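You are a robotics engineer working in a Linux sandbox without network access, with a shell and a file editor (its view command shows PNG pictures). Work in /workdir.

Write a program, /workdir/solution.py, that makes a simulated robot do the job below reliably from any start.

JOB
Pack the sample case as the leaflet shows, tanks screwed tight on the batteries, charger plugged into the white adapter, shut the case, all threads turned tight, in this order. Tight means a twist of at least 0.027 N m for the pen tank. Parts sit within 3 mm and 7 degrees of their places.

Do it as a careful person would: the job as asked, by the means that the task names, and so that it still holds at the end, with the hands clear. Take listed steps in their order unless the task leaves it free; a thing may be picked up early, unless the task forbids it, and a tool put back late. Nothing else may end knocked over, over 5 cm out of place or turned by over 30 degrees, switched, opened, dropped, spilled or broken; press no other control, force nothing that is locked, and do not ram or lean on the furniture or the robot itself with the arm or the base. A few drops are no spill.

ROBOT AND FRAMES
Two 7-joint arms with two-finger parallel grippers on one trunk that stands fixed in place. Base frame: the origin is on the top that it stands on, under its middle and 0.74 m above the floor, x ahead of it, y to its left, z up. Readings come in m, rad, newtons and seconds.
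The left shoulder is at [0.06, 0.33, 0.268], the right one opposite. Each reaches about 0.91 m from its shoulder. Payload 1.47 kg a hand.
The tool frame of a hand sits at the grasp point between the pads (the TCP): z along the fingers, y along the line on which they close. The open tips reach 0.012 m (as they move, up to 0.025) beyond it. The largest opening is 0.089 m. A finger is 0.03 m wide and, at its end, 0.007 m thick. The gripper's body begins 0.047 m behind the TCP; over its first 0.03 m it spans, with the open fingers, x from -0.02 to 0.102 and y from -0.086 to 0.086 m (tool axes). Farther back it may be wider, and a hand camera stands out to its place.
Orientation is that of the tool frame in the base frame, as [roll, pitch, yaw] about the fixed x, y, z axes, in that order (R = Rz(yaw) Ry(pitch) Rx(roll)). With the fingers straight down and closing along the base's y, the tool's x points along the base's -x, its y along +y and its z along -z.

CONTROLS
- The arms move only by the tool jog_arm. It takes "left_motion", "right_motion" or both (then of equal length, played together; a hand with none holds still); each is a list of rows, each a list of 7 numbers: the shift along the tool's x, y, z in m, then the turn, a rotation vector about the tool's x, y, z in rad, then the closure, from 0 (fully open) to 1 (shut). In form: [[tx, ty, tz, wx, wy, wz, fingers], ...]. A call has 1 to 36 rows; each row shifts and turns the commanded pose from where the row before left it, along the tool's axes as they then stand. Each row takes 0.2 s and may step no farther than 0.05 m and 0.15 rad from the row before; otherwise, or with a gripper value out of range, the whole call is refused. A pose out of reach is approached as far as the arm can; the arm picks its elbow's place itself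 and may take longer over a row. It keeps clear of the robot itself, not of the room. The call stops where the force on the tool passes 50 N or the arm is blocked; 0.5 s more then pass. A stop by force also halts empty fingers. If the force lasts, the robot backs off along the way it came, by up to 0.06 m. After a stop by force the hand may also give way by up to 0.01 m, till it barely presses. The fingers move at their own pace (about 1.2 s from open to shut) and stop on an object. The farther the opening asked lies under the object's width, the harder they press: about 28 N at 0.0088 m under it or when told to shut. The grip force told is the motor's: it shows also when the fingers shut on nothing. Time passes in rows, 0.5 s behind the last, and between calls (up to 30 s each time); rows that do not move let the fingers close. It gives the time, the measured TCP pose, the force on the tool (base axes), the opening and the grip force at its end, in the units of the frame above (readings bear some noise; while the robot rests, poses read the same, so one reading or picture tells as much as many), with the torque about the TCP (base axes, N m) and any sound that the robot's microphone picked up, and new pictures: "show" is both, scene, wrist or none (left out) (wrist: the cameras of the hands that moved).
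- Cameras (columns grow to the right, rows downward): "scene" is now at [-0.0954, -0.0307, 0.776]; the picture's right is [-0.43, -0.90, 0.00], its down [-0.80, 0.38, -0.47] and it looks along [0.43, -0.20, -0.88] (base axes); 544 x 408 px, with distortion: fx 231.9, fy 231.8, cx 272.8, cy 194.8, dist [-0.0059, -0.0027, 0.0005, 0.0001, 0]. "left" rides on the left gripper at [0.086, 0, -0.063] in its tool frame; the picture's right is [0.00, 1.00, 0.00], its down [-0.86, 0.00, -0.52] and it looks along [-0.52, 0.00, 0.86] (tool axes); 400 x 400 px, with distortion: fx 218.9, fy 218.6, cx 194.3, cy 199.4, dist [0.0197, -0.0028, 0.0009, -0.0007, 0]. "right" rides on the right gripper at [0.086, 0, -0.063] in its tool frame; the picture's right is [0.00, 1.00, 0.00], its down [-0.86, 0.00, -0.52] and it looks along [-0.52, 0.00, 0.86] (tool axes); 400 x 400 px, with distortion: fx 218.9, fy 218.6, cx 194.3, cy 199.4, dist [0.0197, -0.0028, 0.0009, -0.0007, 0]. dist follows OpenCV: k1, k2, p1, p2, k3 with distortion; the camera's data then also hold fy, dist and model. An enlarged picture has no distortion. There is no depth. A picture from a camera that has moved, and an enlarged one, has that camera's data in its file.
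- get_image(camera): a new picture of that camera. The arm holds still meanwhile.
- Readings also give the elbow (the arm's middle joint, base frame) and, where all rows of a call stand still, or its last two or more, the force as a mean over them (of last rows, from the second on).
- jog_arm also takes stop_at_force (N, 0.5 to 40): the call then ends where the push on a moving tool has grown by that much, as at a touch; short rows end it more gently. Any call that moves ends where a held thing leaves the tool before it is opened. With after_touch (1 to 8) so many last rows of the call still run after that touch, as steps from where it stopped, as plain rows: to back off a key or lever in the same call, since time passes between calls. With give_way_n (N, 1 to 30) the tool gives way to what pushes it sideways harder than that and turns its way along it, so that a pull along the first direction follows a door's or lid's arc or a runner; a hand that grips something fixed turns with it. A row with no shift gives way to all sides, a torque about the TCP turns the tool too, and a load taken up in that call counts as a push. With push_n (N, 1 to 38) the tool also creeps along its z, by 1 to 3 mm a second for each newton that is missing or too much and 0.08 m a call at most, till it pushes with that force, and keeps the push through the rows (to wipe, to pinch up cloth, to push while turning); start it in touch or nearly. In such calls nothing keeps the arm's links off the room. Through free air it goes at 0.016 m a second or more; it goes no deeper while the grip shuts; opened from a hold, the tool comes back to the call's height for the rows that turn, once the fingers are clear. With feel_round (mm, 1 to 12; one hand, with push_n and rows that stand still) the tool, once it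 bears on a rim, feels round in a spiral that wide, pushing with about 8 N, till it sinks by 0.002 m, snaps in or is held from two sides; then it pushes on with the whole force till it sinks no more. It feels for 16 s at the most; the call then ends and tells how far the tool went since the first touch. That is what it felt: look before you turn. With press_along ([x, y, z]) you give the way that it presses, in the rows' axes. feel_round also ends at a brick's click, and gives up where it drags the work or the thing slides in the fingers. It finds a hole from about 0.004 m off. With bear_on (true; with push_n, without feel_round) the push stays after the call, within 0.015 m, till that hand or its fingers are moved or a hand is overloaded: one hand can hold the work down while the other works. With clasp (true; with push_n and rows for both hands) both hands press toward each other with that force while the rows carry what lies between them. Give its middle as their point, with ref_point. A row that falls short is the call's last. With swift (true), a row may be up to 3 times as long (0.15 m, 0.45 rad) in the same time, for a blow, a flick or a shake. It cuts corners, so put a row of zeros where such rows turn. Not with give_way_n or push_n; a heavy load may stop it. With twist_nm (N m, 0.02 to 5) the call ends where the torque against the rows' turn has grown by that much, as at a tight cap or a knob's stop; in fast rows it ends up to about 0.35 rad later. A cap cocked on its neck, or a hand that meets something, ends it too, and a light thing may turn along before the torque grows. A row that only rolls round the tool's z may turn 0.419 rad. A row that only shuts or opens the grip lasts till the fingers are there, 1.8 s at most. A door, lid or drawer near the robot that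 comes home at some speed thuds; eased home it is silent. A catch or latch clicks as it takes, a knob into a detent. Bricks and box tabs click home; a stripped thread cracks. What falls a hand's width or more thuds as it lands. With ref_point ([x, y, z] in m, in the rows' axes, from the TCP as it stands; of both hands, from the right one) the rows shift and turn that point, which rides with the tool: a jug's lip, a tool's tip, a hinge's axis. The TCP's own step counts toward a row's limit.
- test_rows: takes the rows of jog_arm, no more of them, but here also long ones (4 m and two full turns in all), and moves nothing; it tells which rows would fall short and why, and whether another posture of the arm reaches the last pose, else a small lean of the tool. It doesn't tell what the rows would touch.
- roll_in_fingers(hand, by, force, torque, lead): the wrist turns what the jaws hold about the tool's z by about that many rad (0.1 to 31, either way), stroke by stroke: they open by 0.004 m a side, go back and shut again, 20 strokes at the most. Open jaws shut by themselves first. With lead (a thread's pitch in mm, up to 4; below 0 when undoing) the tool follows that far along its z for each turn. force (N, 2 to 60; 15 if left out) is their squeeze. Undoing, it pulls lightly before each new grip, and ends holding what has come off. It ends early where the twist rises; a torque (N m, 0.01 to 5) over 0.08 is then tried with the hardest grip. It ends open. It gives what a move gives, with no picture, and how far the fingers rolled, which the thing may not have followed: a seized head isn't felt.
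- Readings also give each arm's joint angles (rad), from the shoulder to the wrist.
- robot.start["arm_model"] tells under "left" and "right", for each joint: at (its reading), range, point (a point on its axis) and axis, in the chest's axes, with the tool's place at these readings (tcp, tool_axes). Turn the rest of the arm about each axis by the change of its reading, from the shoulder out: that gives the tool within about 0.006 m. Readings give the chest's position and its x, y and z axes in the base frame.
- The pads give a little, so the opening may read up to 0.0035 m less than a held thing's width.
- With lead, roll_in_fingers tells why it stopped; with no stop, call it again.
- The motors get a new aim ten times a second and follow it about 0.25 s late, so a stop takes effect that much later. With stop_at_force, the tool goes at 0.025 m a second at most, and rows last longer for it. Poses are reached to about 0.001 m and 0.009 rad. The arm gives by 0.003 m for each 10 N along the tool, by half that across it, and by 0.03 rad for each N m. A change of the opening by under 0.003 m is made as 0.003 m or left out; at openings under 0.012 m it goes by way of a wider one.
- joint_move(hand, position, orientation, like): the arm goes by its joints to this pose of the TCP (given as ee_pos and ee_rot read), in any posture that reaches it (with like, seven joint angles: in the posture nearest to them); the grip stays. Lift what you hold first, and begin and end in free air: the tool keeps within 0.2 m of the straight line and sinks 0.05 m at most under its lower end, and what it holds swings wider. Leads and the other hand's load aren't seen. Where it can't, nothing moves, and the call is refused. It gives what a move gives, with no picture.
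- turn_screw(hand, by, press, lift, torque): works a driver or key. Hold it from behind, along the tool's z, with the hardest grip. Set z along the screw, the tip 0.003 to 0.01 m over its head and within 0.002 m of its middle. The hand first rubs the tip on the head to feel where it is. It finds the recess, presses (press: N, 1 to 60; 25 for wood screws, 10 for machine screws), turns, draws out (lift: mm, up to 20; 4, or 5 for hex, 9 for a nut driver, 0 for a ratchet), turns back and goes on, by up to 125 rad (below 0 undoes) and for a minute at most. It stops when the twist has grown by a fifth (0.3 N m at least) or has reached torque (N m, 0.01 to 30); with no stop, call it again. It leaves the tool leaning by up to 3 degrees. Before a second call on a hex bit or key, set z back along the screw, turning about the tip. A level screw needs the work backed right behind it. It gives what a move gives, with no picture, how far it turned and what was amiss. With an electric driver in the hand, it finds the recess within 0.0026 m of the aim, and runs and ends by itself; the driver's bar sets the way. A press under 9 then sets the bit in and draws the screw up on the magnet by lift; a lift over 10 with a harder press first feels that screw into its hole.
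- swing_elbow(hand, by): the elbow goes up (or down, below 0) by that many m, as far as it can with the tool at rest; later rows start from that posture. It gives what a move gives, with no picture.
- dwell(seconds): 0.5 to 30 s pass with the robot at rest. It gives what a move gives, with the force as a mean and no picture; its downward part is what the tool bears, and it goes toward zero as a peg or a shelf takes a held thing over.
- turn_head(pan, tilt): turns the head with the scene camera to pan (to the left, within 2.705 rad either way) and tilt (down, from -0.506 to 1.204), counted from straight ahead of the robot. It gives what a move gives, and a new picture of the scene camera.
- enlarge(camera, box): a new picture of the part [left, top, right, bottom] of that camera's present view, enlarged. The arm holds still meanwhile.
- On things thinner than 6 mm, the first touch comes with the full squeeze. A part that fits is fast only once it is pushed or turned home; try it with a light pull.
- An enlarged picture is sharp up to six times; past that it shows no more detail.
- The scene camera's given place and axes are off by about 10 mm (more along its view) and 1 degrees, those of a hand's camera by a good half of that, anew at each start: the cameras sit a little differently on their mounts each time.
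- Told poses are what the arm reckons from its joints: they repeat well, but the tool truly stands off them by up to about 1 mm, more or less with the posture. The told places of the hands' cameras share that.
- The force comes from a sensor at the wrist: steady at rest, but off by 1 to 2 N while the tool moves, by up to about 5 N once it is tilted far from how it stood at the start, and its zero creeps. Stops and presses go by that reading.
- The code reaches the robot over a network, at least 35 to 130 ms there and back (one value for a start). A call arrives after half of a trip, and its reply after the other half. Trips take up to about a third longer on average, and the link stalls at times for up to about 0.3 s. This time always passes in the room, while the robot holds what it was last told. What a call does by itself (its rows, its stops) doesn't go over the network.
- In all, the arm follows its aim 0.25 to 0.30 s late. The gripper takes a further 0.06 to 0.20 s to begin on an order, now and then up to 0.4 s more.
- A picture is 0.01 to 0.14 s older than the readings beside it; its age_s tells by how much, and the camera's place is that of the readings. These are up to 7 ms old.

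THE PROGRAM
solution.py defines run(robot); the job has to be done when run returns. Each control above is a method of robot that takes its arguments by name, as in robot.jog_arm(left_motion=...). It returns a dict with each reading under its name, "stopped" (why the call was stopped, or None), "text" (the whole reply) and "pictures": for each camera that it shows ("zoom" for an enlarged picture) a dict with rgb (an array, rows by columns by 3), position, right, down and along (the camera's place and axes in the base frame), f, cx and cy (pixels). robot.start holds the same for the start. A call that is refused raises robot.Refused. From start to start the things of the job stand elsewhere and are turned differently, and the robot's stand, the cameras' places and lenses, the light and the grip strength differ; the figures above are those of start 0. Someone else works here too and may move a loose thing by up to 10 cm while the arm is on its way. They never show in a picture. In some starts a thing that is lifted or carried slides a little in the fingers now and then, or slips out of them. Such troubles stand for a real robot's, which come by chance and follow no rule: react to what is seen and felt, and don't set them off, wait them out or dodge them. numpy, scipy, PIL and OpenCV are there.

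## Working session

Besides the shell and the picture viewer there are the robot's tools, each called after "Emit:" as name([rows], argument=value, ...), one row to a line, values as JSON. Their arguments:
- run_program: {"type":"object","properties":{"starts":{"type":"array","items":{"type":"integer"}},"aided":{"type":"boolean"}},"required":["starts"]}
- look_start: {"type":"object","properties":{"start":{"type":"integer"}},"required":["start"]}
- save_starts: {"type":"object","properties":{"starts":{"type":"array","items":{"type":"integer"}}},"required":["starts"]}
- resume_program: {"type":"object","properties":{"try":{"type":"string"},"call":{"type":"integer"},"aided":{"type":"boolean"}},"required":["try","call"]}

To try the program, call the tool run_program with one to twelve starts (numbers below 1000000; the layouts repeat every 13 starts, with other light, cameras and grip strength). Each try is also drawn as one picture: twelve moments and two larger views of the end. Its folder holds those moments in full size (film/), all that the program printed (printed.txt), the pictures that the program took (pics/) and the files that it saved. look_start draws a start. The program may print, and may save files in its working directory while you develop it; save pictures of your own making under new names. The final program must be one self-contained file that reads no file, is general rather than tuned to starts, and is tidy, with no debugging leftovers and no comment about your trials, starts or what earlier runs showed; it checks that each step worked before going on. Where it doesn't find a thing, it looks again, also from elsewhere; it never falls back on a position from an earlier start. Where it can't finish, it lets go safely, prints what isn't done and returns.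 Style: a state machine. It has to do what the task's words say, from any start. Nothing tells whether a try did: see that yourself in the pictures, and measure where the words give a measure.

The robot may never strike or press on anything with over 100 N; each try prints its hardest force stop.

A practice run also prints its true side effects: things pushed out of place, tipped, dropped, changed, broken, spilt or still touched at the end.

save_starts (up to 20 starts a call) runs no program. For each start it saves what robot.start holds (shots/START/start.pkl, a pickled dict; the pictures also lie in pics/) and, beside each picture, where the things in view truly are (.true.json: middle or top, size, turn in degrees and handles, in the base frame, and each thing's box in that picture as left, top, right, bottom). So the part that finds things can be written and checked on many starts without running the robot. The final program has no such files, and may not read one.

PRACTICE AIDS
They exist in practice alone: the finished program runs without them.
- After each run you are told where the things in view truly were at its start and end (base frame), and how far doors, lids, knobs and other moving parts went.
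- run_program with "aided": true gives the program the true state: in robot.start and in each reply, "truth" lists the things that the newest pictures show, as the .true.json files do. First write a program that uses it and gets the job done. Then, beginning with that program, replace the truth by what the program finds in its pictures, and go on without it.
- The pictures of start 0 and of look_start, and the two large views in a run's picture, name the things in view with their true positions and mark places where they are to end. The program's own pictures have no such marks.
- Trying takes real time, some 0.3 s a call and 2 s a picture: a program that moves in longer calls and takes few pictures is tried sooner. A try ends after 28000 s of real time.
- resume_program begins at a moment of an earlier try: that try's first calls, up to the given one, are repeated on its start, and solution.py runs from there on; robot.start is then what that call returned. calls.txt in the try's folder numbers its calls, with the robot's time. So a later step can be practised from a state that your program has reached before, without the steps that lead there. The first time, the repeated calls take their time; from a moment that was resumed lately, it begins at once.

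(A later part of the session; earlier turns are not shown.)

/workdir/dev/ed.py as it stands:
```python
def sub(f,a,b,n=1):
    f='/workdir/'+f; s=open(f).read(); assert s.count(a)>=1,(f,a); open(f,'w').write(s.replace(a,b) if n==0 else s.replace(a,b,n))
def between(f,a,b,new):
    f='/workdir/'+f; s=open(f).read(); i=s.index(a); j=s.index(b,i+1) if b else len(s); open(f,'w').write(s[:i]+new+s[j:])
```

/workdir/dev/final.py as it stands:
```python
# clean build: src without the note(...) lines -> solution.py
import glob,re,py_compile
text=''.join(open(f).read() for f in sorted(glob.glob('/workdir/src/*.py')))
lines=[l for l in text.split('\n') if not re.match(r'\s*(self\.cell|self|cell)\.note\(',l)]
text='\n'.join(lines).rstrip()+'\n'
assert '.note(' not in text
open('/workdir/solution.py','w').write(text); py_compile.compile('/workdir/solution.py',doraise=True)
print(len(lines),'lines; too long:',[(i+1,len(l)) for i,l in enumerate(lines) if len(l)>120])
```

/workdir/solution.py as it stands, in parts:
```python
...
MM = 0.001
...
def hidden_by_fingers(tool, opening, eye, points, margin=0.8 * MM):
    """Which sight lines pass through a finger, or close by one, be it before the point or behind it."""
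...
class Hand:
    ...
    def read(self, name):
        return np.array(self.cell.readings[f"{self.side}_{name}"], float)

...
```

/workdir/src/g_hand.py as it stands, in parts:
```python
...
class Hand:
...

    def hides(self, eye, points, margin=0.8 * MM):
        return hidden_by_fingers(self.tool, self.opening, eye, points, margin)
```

```bash
cd /workdir && rm -rf old/src_040 && cp -r src old/src_040 && python3 dev/final.py && cat src/a_geom.py src/b_arm.py src/c_shapes.py
```

```text
2375 lines; too long: []
"""Pack the sample case as its leaflet shows and shut it.

The hand cameras are calibrated on their own fingers, every part is found by its colours and measured by
fitting its outline, and the arms move on routes that are checked against the lid, the room and each other.
Poses are 4 x 4 matrices in the base frame; lengths are in metres unless a table says millimetres.
"""
import itertools
from dataclasses import dataclass, field
from enum import Enum, auto

import cv2
import numpy as np
from scipy.sparse.csgraph import dijkstra
from scipy.spatial import cKDTree
from scipy.spatial.transform import Rotation

MM = 0.001
DEG = np.pi / 180
UP = np.array([0.0, 0.0, 1.0])


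class Trouble(Exception):
    """A step did not work; the state machine takes stock and tries it again."""


class NoWay(Trouble):
    """No free posture or route was found."""


class Refusal(Trouble):
    """The robot refused a call, and nothing moved."""


# ---------------------------------------------------------------- geometry

def shift(x=0.0, y=0.0, z=0.0):
    pose = np.eye(4)
    pose[:3, 3] = x, y, z
    return pose


def turn(x=0.0, y=0.0, z=0.0):
    pose = np.eye(4)
    pose[:3, :3] = cv2.Rodrigues(np.array([x, y, z], float))[0]
    return pose


def inv(pose):
    return np.linalg.inv(pose)


def apply(pose, points):
    """Points (..., n, 3) carried by a pose or by a stack of poses."""
    points = np.asarray(points, float)
    if points.ndim == 1:
        return pose[..., :3, :3] @ points + pose[..., :3, 3]
    return points @ np.swapaxes(pose[..., :3, :3], -1, -2) + pose[..., None, :3, 3]


def unit(vectors):
    return vectors / np.maximum(np.linalg.norm(vectors, axis=-1, keepdims=True), 1e-12)


def rotvec(pose):
    return Rotation.from_matrix(pose[..., :3, :3]).as_rotvec()


def nudge(pose, change):
    """The pose shifted by change[:3] and turned about its origin by change[3:], both in the outer frame."""
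    moved = turn(*change[3:]) @ pose
    moved[:3, 3] = pose[:3, 3] + change[:3]
    return moved


def offset(start, end):
    """The change that nudges start onto end."""
    return np.r_[end[:3, 3] - start[:3, 3], rotvec(end @ inv(start))]


def close_by(pose, other, distance, angle):
    change = offset(pose, other)
    return np.linalg.norm(change[:3]) < distance and np.linalg.norm(change[3:]) < angle


def raised(pose, height):
    return shift(z=height) @ pose


def heading(vector):
    return np.arctan2(vector[1], vector[0])


def angle_between(a, b):
    return np.arccos(np.clip(unit(a) @ unit(b), -1, 1))


def frame(origin, x_axis, z_hint):
    """The pose with this origin and x axis whose z axis lies nearest to z_hint."""
    x_axis = unit(np.asarray(x_axis, float))
    y_axis = unit(np.cross(z_hint, x_axis))
    pose = shift(*origin)
    pose[:3, :3] = np.c_[x_axis, y_axis, np.cross(x_axis, y_axis)]
    return pose


def aligned(pose, like):
    """The pose of a round part, rolled about its axis to agree with another."""
    return frame(pose[:3, 3], pose[:3, 0], like[:3, 2])


def pointing_down(yaw, lean=0.0):
    """Fingers down with the camera's side at this heading; the hand's top leans toward that side."""
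    return turn(z=yaw) @ turn(x=np.pi) @ turn(y=-lean)


def box_distance(pose, half, points):
    """Signed distance of points from a box."""
    beyond = np.abs((points - pose[:3, 3]) @ pose[:3, :3]) - half
    return np.linalg.norm(np.maximum(beyond, 0), axis=-1) + np.minimum(beyond.max(-1), 0)


def ball_distance(balls, points):
    """Signed distance of points from the nearest of some balls (x, y, z, radius)."""
    squares = (points ** 2).sum(-1)[..., None] - 2 * points @ balls[:, :3].T + (balls[:, :3] ** 2).sum(-1)
    return (np.sqrt(np.abs(squares)) - balls[:, 3]).min(-1, initial=np.inf)


# ---------------------------------------------------------------- arms and routes

FULL_OPENING = 0.0887
# Balls round the right arm's links with all joints at zero, from its base: link, x, y, z, radius (mm).
LINK_BALLS = np.array([
    (0, 0, 0, 30, 64), (0, 0, 0, 90, 50), (0, 0, 0, 140, 50), (1, 0, 0, 200, 50), (1, 0, -10, 268, 56),
    (1, 0, 40, 268, 54), (2, 0, 110, 268, 28), (2, 0, 95, 315, 48), (2, 0, 85, 370, 50), (2, 0, 40, 390, 55),
    (2, 0, 0, 400, 55), (3, 0, 0, 470, 48), (3, 30, 0, 530, 50), (3, 52, 0, 561, 50), (3, 52, -40, 561, 50),
    (3, 40, 0, 590, 45), (4, 52, -85, 561, 48), (4, 30, -85, 620, 40), (4, -10, -50, 680, 50),
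    (4, -25, 0, 710, 48), (5, -25, 0, 770, 45), (5, -25, 20, 830, 40), (5, -25, 50, 903, 45),
    (6, -25, -20, 903, 45), (6, -65, -10, 900, 45), (6, -101, 0, 890, 42), (6, -101, 0, 940, 42),
    (7, -101, 0, 990, 40), (7, -101, 0, 1035, 43)])
# Balls round the gripper's body, the box on its back and its camera, in the tool frame: x, y, z, radius (mm).
BODY_BALLS = np.array([
    (0, 28, -70, 28), (0, -28, -70, 28), (0, 0, -70, 28), (0, 18, -100, 36), (0, -18, -100, 36),
    (-38, 0, -92, 22), (-38, 0, -110, 22), (93, 0, -75, 21), (65, 0, -97, 15)])
# Boxes round the head's foot and stalk, the leaflet's stand and the two walls: pose and half sizes.
ROOM = [(shift(-0.025, 0, 0.07), (0.07, 0.045, 0.07)), (shift(0.04, 0, 0.085), (0.035, 0.022, 0.022)),
        (shift(-0.06, -0.01, 0.4), (0.085, 0.04, 0.4)),
        (shift(-0.05, -0.64, 0.107) @ turn(y=-28 * DEG), (0.06, 0.24, 0.15)),
        (shift(0, 0.96, 0.5), (2, 0.5, 1)), (shift(-0.64, 0, 0.5), (0.5, 2, 1))]
TABLE = shift(z=-0.5), (2, 2, 0.504)
WORK_AREA = np.array([(0.08, -0.82), (0.42, 0.30)])
TABLE_AREA = np.array([(0.08, -0.88), (0.56, 0.38)])
ROUTE_FLOOR = 0.045
ROUTE_MARGIN = 0.012
CHOICE_MARGIN = 0.006
WORK_MARGIN = 0.002
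NO_LOAD = np.zeros((0, 4))


def finger_tip(opening):
    """How far the finger tips reach beyond the TCP at this opening."""
    return np.sqrt(0.055 ** 2 - (0.035465 - (FULL_OPENING - opening) / 2) ** 2) - 0.030039


def finger_balls(opening):
    """Balls round the knuckles (first four) and the fingers, in the tool frame."""
    half, tip = opening / 2, finger_tip(opening)
    side = [(0, 0.033 + 0.7 * half, -0.042, 0.021), (0, 0.016 + half, -0.02, 0.017)]
    side += [(x, half + 0.005, tip - z, 0.0085) for x in (-0.008, 0.008) for z in (0.009, 0.026)]
    return np.array([(x, sign * y, z, r) for x, y, z, r in side for sign in (1, -1)])


class Arm:
    """Kinematics of one arm, for stacks of postures."""

    def __init__(self, start, side):
        model, chest = start["arm_model"][side], np.array(start["chest position"])
        self.mirror = 1 if side == "right" else -1
        self.reading, self.limits = np.array(model["at"]), np.array(model["range"])
        self.axes, self.points = unit(np.array(model["axis"], float)), np.array(model["point"]) + chest
        self.twists = np.zeros((7, 4, 4))
        for twist, axis, point in zip(self.twists, self.axes, self.points):
            twist[:3, :3] = np.cross(np.eye(3), axis)
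            twist[:3, 3] = np.cross(point, axis)
        self.tool_at_reading = frame(np.array(model["tcp"]) + chest, model["tool_axes"][0], model["tool_axes"][2])
        self.base = self.points[0] * (1, 1, 0)
        self.link_of = LINK_BALLS[:, 0]
        upright = LINK_BALLS[:, 1:4] * (MM, self.mirror * MM, MM) + self.base
        self.centres = apply(inv(self.links(np.zeros(7)))[self.link_of], upright[:, None])

    def links(self, joints):
        change = (joints - self.reading)[..., None, None]
        steps = np.eye(4) + np.sin(change) * self.twists + (1 - np.cos(change)) * (self.twists @ self.twists)
        poses = [np.broadcast_to(np.eye(4), steps.shape[:-3] + (4, 4))]
        for joint in range(7):
            poses.append(poses[-1] @ steps[..., joint, :, :])
        return np.stack(poses, -3)

    def tool(self, joints):
        return self.links(joints)[..., 7, :, :] @ self.tool_at_reading

    def balls(self, joints, tool_balls):
        """Centres and radii of the balls round the links, followed by those that ride with the tool."""
        links = self.links(joints)
        on_links = apply(links[..., self.link_of, :, :], self.centres)[..., 0, :]
        on_tool = apply(links[..., 7, :, :] @ self.tool_at_reading, tool_balls[:, :3])
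        return np.concatenate([on_links, on_tool], -2), np.r_[LINK_BALLS[:, 4] * MM, tool_balls[:, 3]]

    def solve(self, goal, joints, rounds):
        """The postures nearest to the given ones that put the tool at the goal, and which of them get there."""
        for _ in range(rounds):
            links = self.links(joints)
            tool = links[:, 7] @ self.tool_at_reading
            axes = (links[:, :7, :3, :3] @ self.axes[:, :, None])[..., 0]
            levers = tool[:, None, :3, 3] - apply(links[:, :7], self.points[:, None])[:, :, 0]
            error = np.c_[goal[..., :3, 3] - tool[:, :3, 3],
                          0.3 * rotvec(goal[..., :3, :3] @ np.swapaxes(tool[:, :3, :3], 1, 2))]
            effect = np.concatenate([np.cross(axes, levers), 0.3 * axes], 2)
            step = (effect @ np.linalg.solve(np.swapaxes(effect, 1, 2) @ effect + 1e-4 * np.eye(6),
                                             error[..., None]))[..., 0]
            step /= np.maximum(1, np.abs(step).max(1, keepdims=True) / 0.5)
            joints = np.clip(joints + step, self.limits[:, 0] + 0.08, self.limits[:, 1] - 0.08)
        return joints, np.linalg.norm(error, axis=1) < 1.5 * MM

    def seeds(self, goal):
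        """Rough postures with the elbow up, from which to solve for a goal."""
        bearing = self.mirror * heading(apply(goal, (0, 0, -0.2)) - self.base)
        return np.array([(bearing - elbow, -0.3, elbow, 2.3, wrist, 1.2, roll) for elbow in (-1.2, -0.6, 0, 0.6, 1.2)
                         for wrist in (-1.2, 0, 1.2) for roll in (-2.0, 0, 2.0)])


class Planner:
    """Clearance, postures and routes of one arm.

    Nothing may touch the walls. The floors (boxes too) and the balls round other things are kept clear of as well,
    except by the finger tips and their load at work.
    """

    def __init__(self, arm, joints, opening, load, walls, floors, things):
        self.arm, self.joints, self.walls, self.floors, self.things = arm, joints, walls, floors, things
        self.loaded = len(load) > 0
        self.tool_balls = np.vstack([BODY_BALLS * MM, finger_balls(opening), load])
        link_of = np.r_[arm.link_of, np.full(len(self.tool_balls), 8)]
        self.tips = np.arange(len(link_of)) >= len(LINK_BALLS) + len(BODY_BALLS) + 4
        self.moving = link_of >= 2
        near, far = link_of[:, None], link_of[None]
        self.pairs = np.nonzero((near <= 2) & (far >= 5) | (near <= 4) & (far >= 7) | (near == 5) & (far == 8))

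    def clearance(self, joints, working=False):
        """The least gap of each posture."""
        centres, radii = self.arm.balls(joints, self.tool_balls)
        first, second = self.pairs
        own = np.linalg.norm(centres[:, first] - centres[:, second], axis=-1) - radii[first] - radii[second]
        walls = np.min([box_distance(*box, centres) for box in self.walls], 0)
        rest = np.min([box_distance(*box, centres) for box in self.floors] + [ball_distance(self.things, centres)], 0)
        gaps = np.minimum(walls, np.where(self.tips & working, np.inf, rest)) - radii
        return np.minimum(gaps[:, self.moving].min(1), own.min(1))

    def lowest(self, joints):
        centres, radii = self.arm.balls(joints, self.tool_balls)
        return (centres[..., 2] - radii)[:, self.moving].min(1)

    def follow(self, joints, poses):
        """Where straight moves through the poses lead from each posture, and the least gap on the way."""
        least = self.clearance(joints, working=True)
        for start, end in zip(poses, poses[1:]):
            change = offset(start, end)
            count = int(max(np.linalg.norm(change[:3]) / 0.03, np.linalg.norm(change[3:]) / 0.15)) + 1
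            for step in range(1, count + 1):
                joints, reached = self.arm.solve(nudge(start, change * step / count), joints, 3)
                least = np.where(reached, np.minimum(least, self.clearance(joints, working=True)), -1)
        return joints, least

    def postures(self, poses, margin=ROUTE_MARGIN):
        """(cost, posture) at the first pose, best first, from which the others are reached in straight moves."""
        joints, reached = self.arm.solve(poses[0], np.vstack([self.joints, self.arm.seeds(poses[0])]), 22)
        joints = joints[reached]
        if not len(joints):
            return []
        ends, gaps = self.follow(joints, poses)
        slack = np.minimum(np.abs(joints[..., None] - self.arm.limits), np.abs(ends[..., None] - self.arm.limits))
        costs = (60 * np.maximum(0.035 - gaps, 0) + 2 * np.maximum(0.4 - slack.min((1, 2)), 0)
                 + 0.1 * np.abs(joints - self.joints).max(1) + 0.15 * np.abs(joints[:, 2])
                 + 0.1 * np.abs(joints[:, 4]) + np.maximum(0.3 - joints[:, 5], 0))
        return [(costs[k], joints[k]) for k in np.argsort(costs) if gaps[k] >= margin]

    def route(self, goal, shunned):
        """Postures that lead to the goal on straight lines of the joints and round the shunned ones, or None.

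        A load stays low over the table.
        """
        ends = np.array([self.joints, goal])
        berths = [(posture, min(0.3, 0.8 * np.abs(ends - posture).max(1).min())) for posture in shunned]
        places = self.arm.tool(ends)[:, :3, 3]
        margin = min(ROUTE_MARGIN, self.clearance(ends).min() - 2 * MM)
        floor = min(ROUTE_FLOOR, self.lowest(ends).min() - 2 * MM)
        low = np.minimum(WORK_AREA[0], places[:, :2].min(0) - 0.01)
        high = np.maximum(WORK_AREA[1], places[:, :2].max(0) + 0.01)
        random = np.random.default_rng(0)
        for count, headroom in ((0, 0.04), (60, 0.04), (150, 0.08), (200, 0.25), (400, 0.35)):
            ceiling = places[:, 2].max() + (headroom if self.loaded else headroom + 0.15)

            def free(joints):
                at = self.arm.tool(joints)[:, :3, 3]
                over_table = (at[:, :2] > low).all(1) & (at[:, :2] < high).all(1)
                return np.all([self.clearance(joints) >= margin, self.lowest(joints) > floor, at[:, 2] < ceiling,
                               over_table | (not self.loaded)]
                              + [np.abs(joints - posture).max(1) >= berth for posture, berth in berths], 0)

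            nodes = ends
            if count:
                share = np.clip(random.uniform(-0.2, 1.2, (count, 1)), 0, 1)
                seeds = ends[0] + share * (ends[1] - ends[0]) + random.normal(0, 0.1 + headroom, (count, 7))
                vias = self.arm.tool(seeds)
                vias[:, :2, 3] += random.normal(0, 0.06, (count, 2))
                vias[:, 2, 3] = random.uniform(places[:, 2].min(), ceiling, count)
                joints = self.arm.solve(vias, seeds, 6)[0]
                nodes = np.vstack([ends, joints[free(joints)]])
            path = self._shortest(nodes, free)
            if path:
                return path
        return None

    @staticmethod
    def _shortest(nodes, free):
        """The shortest free way from the first node to the second; edges are checked only when they are needed."""
        weights = np.linalg.norm((nodes[:, None] - nodes) * (1, 1, 0.7, 1, 0.5, 0.7, 0.4), axis=-1) ** 1.2 + 0.1
        checked = set()
        for _ in range(250):
            lengths, before = dijkstra(weights, indices=1, return_predecessors=True)
            if np.isinf(lengths[0]):
                return None
            path = [0]
            while path[-1] != 1:
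                path.append(before[path[-1]])
            for a, b in sorted(set(zip(path, path[1:])) - checked):
                if not free(np.linspace(nodes[a], nodes[b], int(np.abs(nodes[a] - nodes[b]).max() / 0.04) + 2)).all():
                    weights[a, b] = weights[b, a] = 0
                    break
                checked.add((a, b))
            else:
                return list(nodes[path[1:]])
        return None


# ---------------------------------------------------------------- shapes

SIDES = np.arange(24) * 2 * np.pi / 24


def ring(half_y, half_z=None, corner=None):
    """A rounded rectangle or a circle, as its reach (mm) toward each of the SIDES."""
    half_z = half_y if half_z is None else half_z
    corner = min(half_y, half_z) if corner is None else corner
    return (half_y - corner) * np.abs(np.cos(SIDES)) + (half_z - corner) * np.abs(np.sin(SIDES)) + corner


def along(corners, spacing, closed=False):
    """Evenly spaced points of a polygon, and its direction at each."""
    corners = np.vstack([corners, corners[:1]]) if closed else np.asarray(corners, float)
    legs = np.diff(corners, axis=0)
    ends = np.cumsum(np.linalg.norm(legs, axis=1))
    count = int(ends[-1] / spacing + 0.5)
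    run = (np.arange(count) + 0.5) * ends[-1] / max(count, 1)
    leg = np.searchsorted(ends, run)
    return corners[leg + 1] - unit(legs)[leg] * (ends[leg] - run)[:, None], unit(legs)[leg]


class Shape:
    """Coloured convex solids, each lofted between two sections along x: (colour, x0, section0, x1, section1) in mm."""

    def __init__(self, solids):
        self.solids = solids
        self.colours = np.array([solid[0] for solid in solids] + ["outside"])
        half = (SIDES[1] - SIDES[0]) / 2
        planes, corners = [], []
        for _, x0, section0, x1, section1 in solids:
            slope = (section1 - section0) / (x1 - x0)
            sides = np.c_[-slope, np.cos(SIDES), np.sin(SIDES), (section0 - slope * x0) * MM]
            planes.append(np.vstack([sides, (-1, 0, 0, -x0 * MM), (1, 0, 0, x1 * MM)]))
            corners.append([np.c_[np.full(len(SIDES), x),
                                  (np.roll(reach, -1) * -np.sin(SIDES) + reach * np.sin(SIDES + 2 * half)),
                                  (np.roll(reach, -1) * np.cos(SIDES) - reach * np.cos(SIDES + 2 * half))]
                            * (MM, MM / np.sin(2 * half), MM / np.sin(2 * half))
                            for x, reach in ((x0, section0), (x1, section1))])
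        self.planes, self.corners = np.array(planes), np.array(corners)
        self.low, self.high = self.corners.min((0, 1, 2)), self.corners.max((0, 1, 2))
        self.middle, self.size = (self.low + self.high) / 2, self.high - self.low

    def __add__(self, other):
        return Shape(self.solids + other.solids)

    def cast(self, eye, points, grown=0.0):
        """Along the sight lines from the eye to the points: how far the shape is, and which solid (-1: none)."""
        room = (self.planes[..., 3] + grown - self.planes[..., :3] @ eye).astype(np.float32)[..., None]
        rate = (self.planes[..., :3] @ unit(points - eye).T + 1e-9).astype(np.float32)
        depth = room / rate
        enter, leave = np.where(rate < 0, depth, 0).max(1), np.where(rate > 0, depth, np.inf).min(1)
        enter = np.where(enter < leave, enter, np.inf)
        return enter.min(0), np.where(np.isfinite(enter.min(0)), enter.argmin(0), -1)

    def outline(self, eye, spacing=1.2 * MM):
        """The colour borders that the eye sees: points, directions across them, and the colours on both sides."""
        lines = []
        for solid, (planes, (first, last)) in enumerate(zip(self.planes, self.corners)):
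            facing = planes[:len(SIDES), :3] @ eye > planes[:len(SIDES), 3]
            pieces = [along(first, spacing, True), along(last, spacing, True)]
            pieces += [along([first[k], last[k]], spacing) for k in np.nonzero(facing != np.roll(facing, -1))[0]]
            lines += [(points, tangents, np.full(len(points), solid)) for points, tangents in pieces]
        points, tangents, own = (np.concatenate(column) for column in zip(*lines))
        across = unit(np.cross(tangents, points - eye))
        depth, solid = (a.reshape(2, -1) for a in self.cast(eye, np.vstack([points - 0.15 * MM * across,
                                                                           points + 0.15 * MM * across])))
        open_view = (solid == own) | (depth > np.linalg.norm(points - eye, axis=1) - 0.5 * MM)
        colours = self.colours[solid]
        keep = (solid == own).any(0) & open_view.all(0) & (colours[0] != colours[1])
        return points[keep], across[keep], colours[:, keep]

    def balls(self, pose):
        """Balls along x that fill the shape."""
        radius = self.size.min() / 2
        places = np.linspace(self.low[0] + radius, self.high[0] - radius, int(self.size[0] / radius))
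        return np.c_[apply(pose, np.outer(places, (1, 0, 0))), np.full(len(places), radius)]

    def distance(self, pose, points):
        return box_distance(pose @ shift(*self.middle), self.size / 2, points)

    def resting(self, rotation):
        """The pose in which the shape, turned so, rests on the origin with its middle above it."""
        return raised(rotation, np.abs(rotation[2, :3]) @ self.size / 2) @ shift(*-self.middle)

    def points(self, pose):
        return apply(pose, self.corners.reshape(-1, 3))


def turned(*stations):
    """A round shape from stations (x, radius, colour up to the next station or None) in mm."""
    return Shape([(colour, x0, ring(r0), x1, ring(r1))
                  for (x0, r0, colour), (x1, r1, _) in zip(stations, stations[1:]) if colour])


def block(colour, x0, x1, half_y, half_z, corner):
    """A box with rounded edges."""
    steps = [(corner * (1 - np.cos(angle)), corner * (1 - np.sin(angle))) for angle in (12 * DEG, 45 * DEG, 78 * DEG)]
    stations = [(x0 + x, cut) for x, cut in steps] + [(x1 - x, cut) for x, cut in steps[::-1]]
    stations = [(x, ring(half_y - cut, half_z - cut, corner - cut)) for x, cut in stations]
    return Shape([(colour, *first, *last) for first, last in zip(stations, stations[1:])])


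def battery_shape(colour):
    return turned((-82.1, 6, colour), (-81.1, 7, "metal"), (-78.2, 7, colour), (-6.05, 7, "metal"), (-0.5, 7, "metal"),
                  (0, 6.5, None), (-1, 4.2, "dark"), (0.03, 4.2, None))


def bottle_shape(colour):
    return turned((0, 8.05, "cream"), (1.45, 9.5, "cream"), (4.15, 9.5, colour), (36.15, 9.5, "cream"),
                  (39.6, 9.5, "cream"), (42.1, 7.3, colour), (59.5, 7.3, colour), (62.1, 4.9, None))


TANK = turned((-4.65, 2, "metal"), (-3.75, 2.9, "metal"), (0, 2.9, None), (0, 6.3, "metal"), (0.75, 7.05, "metal"),
              (9.1, 7.05, "blue"), (41.1, 7.05, "metal"), (45.6, 7.05, "metal"), (47.15, 5.45, "black"),
              (47.2, 5.4, None), (47.15, 4.5, "black"), (61.5, 4.5, "black"), (62.15, 3.85, None))
CAR_ADAPTER = turned((0, 10.8, "black"), (1.65, 12.45, "black"), (5.25, 12.45, "orange"), (8, 12.45, "black"),
                     (19.1, 12.45, "black"), (20.1, 11.45, None), (20.1, 9.5, "black"), (52.2, 9.5, "black"),
                     (55.3, 6.8, None), (55.3, 2.4, "metal"), (57.5, 2.4, "metal"), (58, 1.9, None))
CHARGER = (block("black", -33.65, 0, 9.9, 6.9, 2.5) + turned((-34.05, 5.55, "metal"), (-33, 5.55, None))
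           + turned((-34.1, 3.35, "black"), (-33, 3.35, None))
           + Shape([("white", -0.1, ring(6.05, 2.3, 0), 9.1, ring(6.05, 2.3, 0)),
                    ("white", 9.1, ring(6.05, 2.3, 0), 9.9, ring(5.45, 1.7, 0))]))
ADAPTER = block("white", 0, 40, 15, 12, 1.2) + Shape([("dark", -0.05, ring(6.4, 2.65, 0), 1, ring(6.4, 2.65, 0))])
TIN = turned((0, 15.2, "orange"), (0.5, 15.7, "orange"), (18.9, 15.7, "orange"), (19.9, 14.7, None))


def coil_head(ring_colour):
    return turned((9.7, 7.2, "metal"), (9.8, 7.2, None), (9.8, 6.47, "metal"), (19.1, 6.47, None),
                  (19.1, 6.65, ring_colour), (20.6, 6.65, None), (20.6, 6.47, "white"), (21.1, 6.47, "white"),
                  (22, 5.55, None), (21, 2.53, "black"), (22.05, 2.53, None))


# On the rack a coil's stem is hidden, and from above its ring shows no colour.
RACKED_COIL = coil_head("dark") + turned((0.9, 4.6, "outside"), (8, 4.6, None))
COIL = coil_head("navy") + turned((0.9, 4.65, "metal"), (1.8, 5.6, "metal"), (3.9, 5.6, None), (3.9, 5.78, "navy"),
                                  (5.2, 5.78, None), (5.2, 5.6, "metal"), (7.9, 5.6, None), (7.9, 7.05, "metal"),
                                  (9.7, 7.05, None))


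def finger_boxes(opening):
    """The two fingers' plates, backings and knuckles, and the palm, in the tool frame: middle and half sizes."""
    half, tip = opening / 2, finger_tip(opening)
    side = [(half + 0.0035, tip - 0.03, (0.016, 0.0035, 0.03)), (half + 0.012, tip - 0.043, (0.008, 0.006, 0.035)),
            (half + 0.014, tip - 0.05, (0.012, 0.008, 0.018)), (0.026 + 0.8 * half, -0.045, (0.012, 0.018, 0.013))]
    palm = (0, 0, -0.065), (0.022, 0.12, 0.019)
    return [((0, sign * y, z), size) for y, z, size in side for sign in (1, -1)] + [palm]


def hidden_by_fingers(tool, opening, eye, points, margin=0.8 * MM):
    """Which sight lines pass through a finger, or close by one, be it before the point or behind it."""
    eye, points = apply(inv(tool), eye), apply(inv(tool), points)
    rate = points - eye + 1e-12
    hidden = np.zeros(len(points), bool)
    for middle, half in finger_boxes(opening):
        a, b = (np.subtract(middle, half) - margin - eye) / rate, (np.add(middle, half) + margin - eye) / rate
        hidden |= np.minimum(a, b).max(1).clip(0) < np.maximum(a, b).min(1)
    return hidden
```

```bash
cd /workdir && python3 - <<'E'
import ast,collections,re
src=open('solution.py').read(); T=ast.parse(src)
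defs=[]
for n in ast.walk(T):
    if isinstance(n,(ast.FunctionDef,ast.ClassDef)): defs.append(n.name)
for n in T.body:
    if isinstance(n,ast.Assign):
        defs+= [x.id for t in n.targets for x in ast.walk(t) if isinstance(x,ast.Name)]
    if isinstance(n,(ast.Import,ast.ImportFrom)): defs+=[a.asname or a.name for a in n.names]
W=collections.Counter(re.findall(r'\w+',src))
print([d for d in defs if W[d]<2])
# unused locals
for f in ast.walk(T):
    if isinstance(f,ast.FunctionDef):
        st={x.id for x in ast.walk(f) if isinstance(x,ast.Name) and isinstance(x.ctx,ast.Store)}|{a.arg for a in f.args.args}
        ld={x.id for x in ast.walk(f) if isinstance(x,ast.Name) and isinstance(x.ctx,ast.Load)}
        u=st-ld-{'_','self'}
        if u: print(f.name,u)
# attributes stored never loaded
st={x.attr for x in ast.walk(T) if isinstance(x,ast.Attribute) and isinstance(x.ctx,ast.Store)}
ld={x.attr for x in ast.walk(T) if isinstance(x,ast.Attribute) and isinstance(x.ctx,ast.Load)}
print(st-ld)
E
grep -n -i -E "truth|open\(|pickle|start [0-9]|trial|debug" solution.py; grep -n "\.hides\|hides(" dev/*.py | head
```

```text
['__add__', 'set_up', 'survey', 'plan', 'stand_up', 'inspect', 'recover']
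set()
```

```bash
cd /workdir && python3 - <<'E'
exec(open('dev/ed.py').read())
sub('src/g_hand.py','''
    def hides(self, eye, points, margin=0.8 * MM):
        return hidden_by_fingers(self.tool, self.opening, eye, points, margin)
''','')
E
tail -c 200 src/g_hand.py | cat -A | tail -5; python3 dev/final.py; python3 - <<'E'
import ast
T=ast.parse(open('/workdir/solution.py').read())
used={x.attr for x in ast.walk(T) if isinstance(x,ast.Attribute) and isinstance(x.ctx,ast.Load)}|{x.id for x in ast.walk(T) if isinstance(x,ast.Name) and isinstance(x.ctx,ast.Load)}
defs=[n.name for n in ast.walk(T) if isinstance(n,(ast.FunctionDef,ast.ClassDef))]+[x.id for n in T.body if isinstance(n,ast.Assign) for t in n.targets for x in ast.walk(t) if isinstance(x,ast.Name)]
print([d for d in defs if d not in used])
E
python3 - <<'E'
import re
t=open('/workdir/solution.py').read()
print('4+ newlines:',len(re.findall(r'\n{4,}',t)), 'trailing ws:',len(re.findall(r'[ \t]+\n',t)))
for m in re.finditer(r'\n*# -{10,} .*\n+',t): print(repr(m.group(0)[:4]),repr(m.group(0)[-30:]))
E
```

```text
                self.mount = nominal$
                raise Trouble(f"the {self.side} camera does not make out its fingers")$
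            self.mount = inv(tool) @ nominal$
$
$
2372 lines; too long: []
['__init__', '__init__', '__init__', '__add__', '__init__', '__init__', '__init__', '__init__', '__init__', '__init__', 'set_up', 'survey', 'plan', 'stand_up', 'inspect', 'recover']
4+ newlines: 0 trailing ws: 0
'\n\n\n#' '------------------- geometry\n\n'
'\n\n\n#' '------------ arms and routes\n\n'
'\n\n\n#' '--------------------- shapes\n\n'
'\n\n\n#' '--------------------- vision\n\n'
'\n\n\n#' 'case as the cameras see them\n\n'
'\n\n\n#' '------------------ the parts\n\n'
'\n\n\n#' '------------------- one hand\n\n'
'\n\n\n#' '-------------- the work cell\n\n'
'\n\n\n#' '------------- finding things\n\n'
'\n\n\n#' '-------- picking and placing\n\n'
'\n\n\n#' 'screwing a tank on a battery\n\n'
'\n\n\n#' '---- plugging the charger in\n\n'
'\n\n\n#' '-------------------- the lid\n\n'
'\n\n\n#' '---------- the state machine\n\n'
```

```bash
cd /workdir && cp solution.py old/final_041.py
```

```text
(no output)
```

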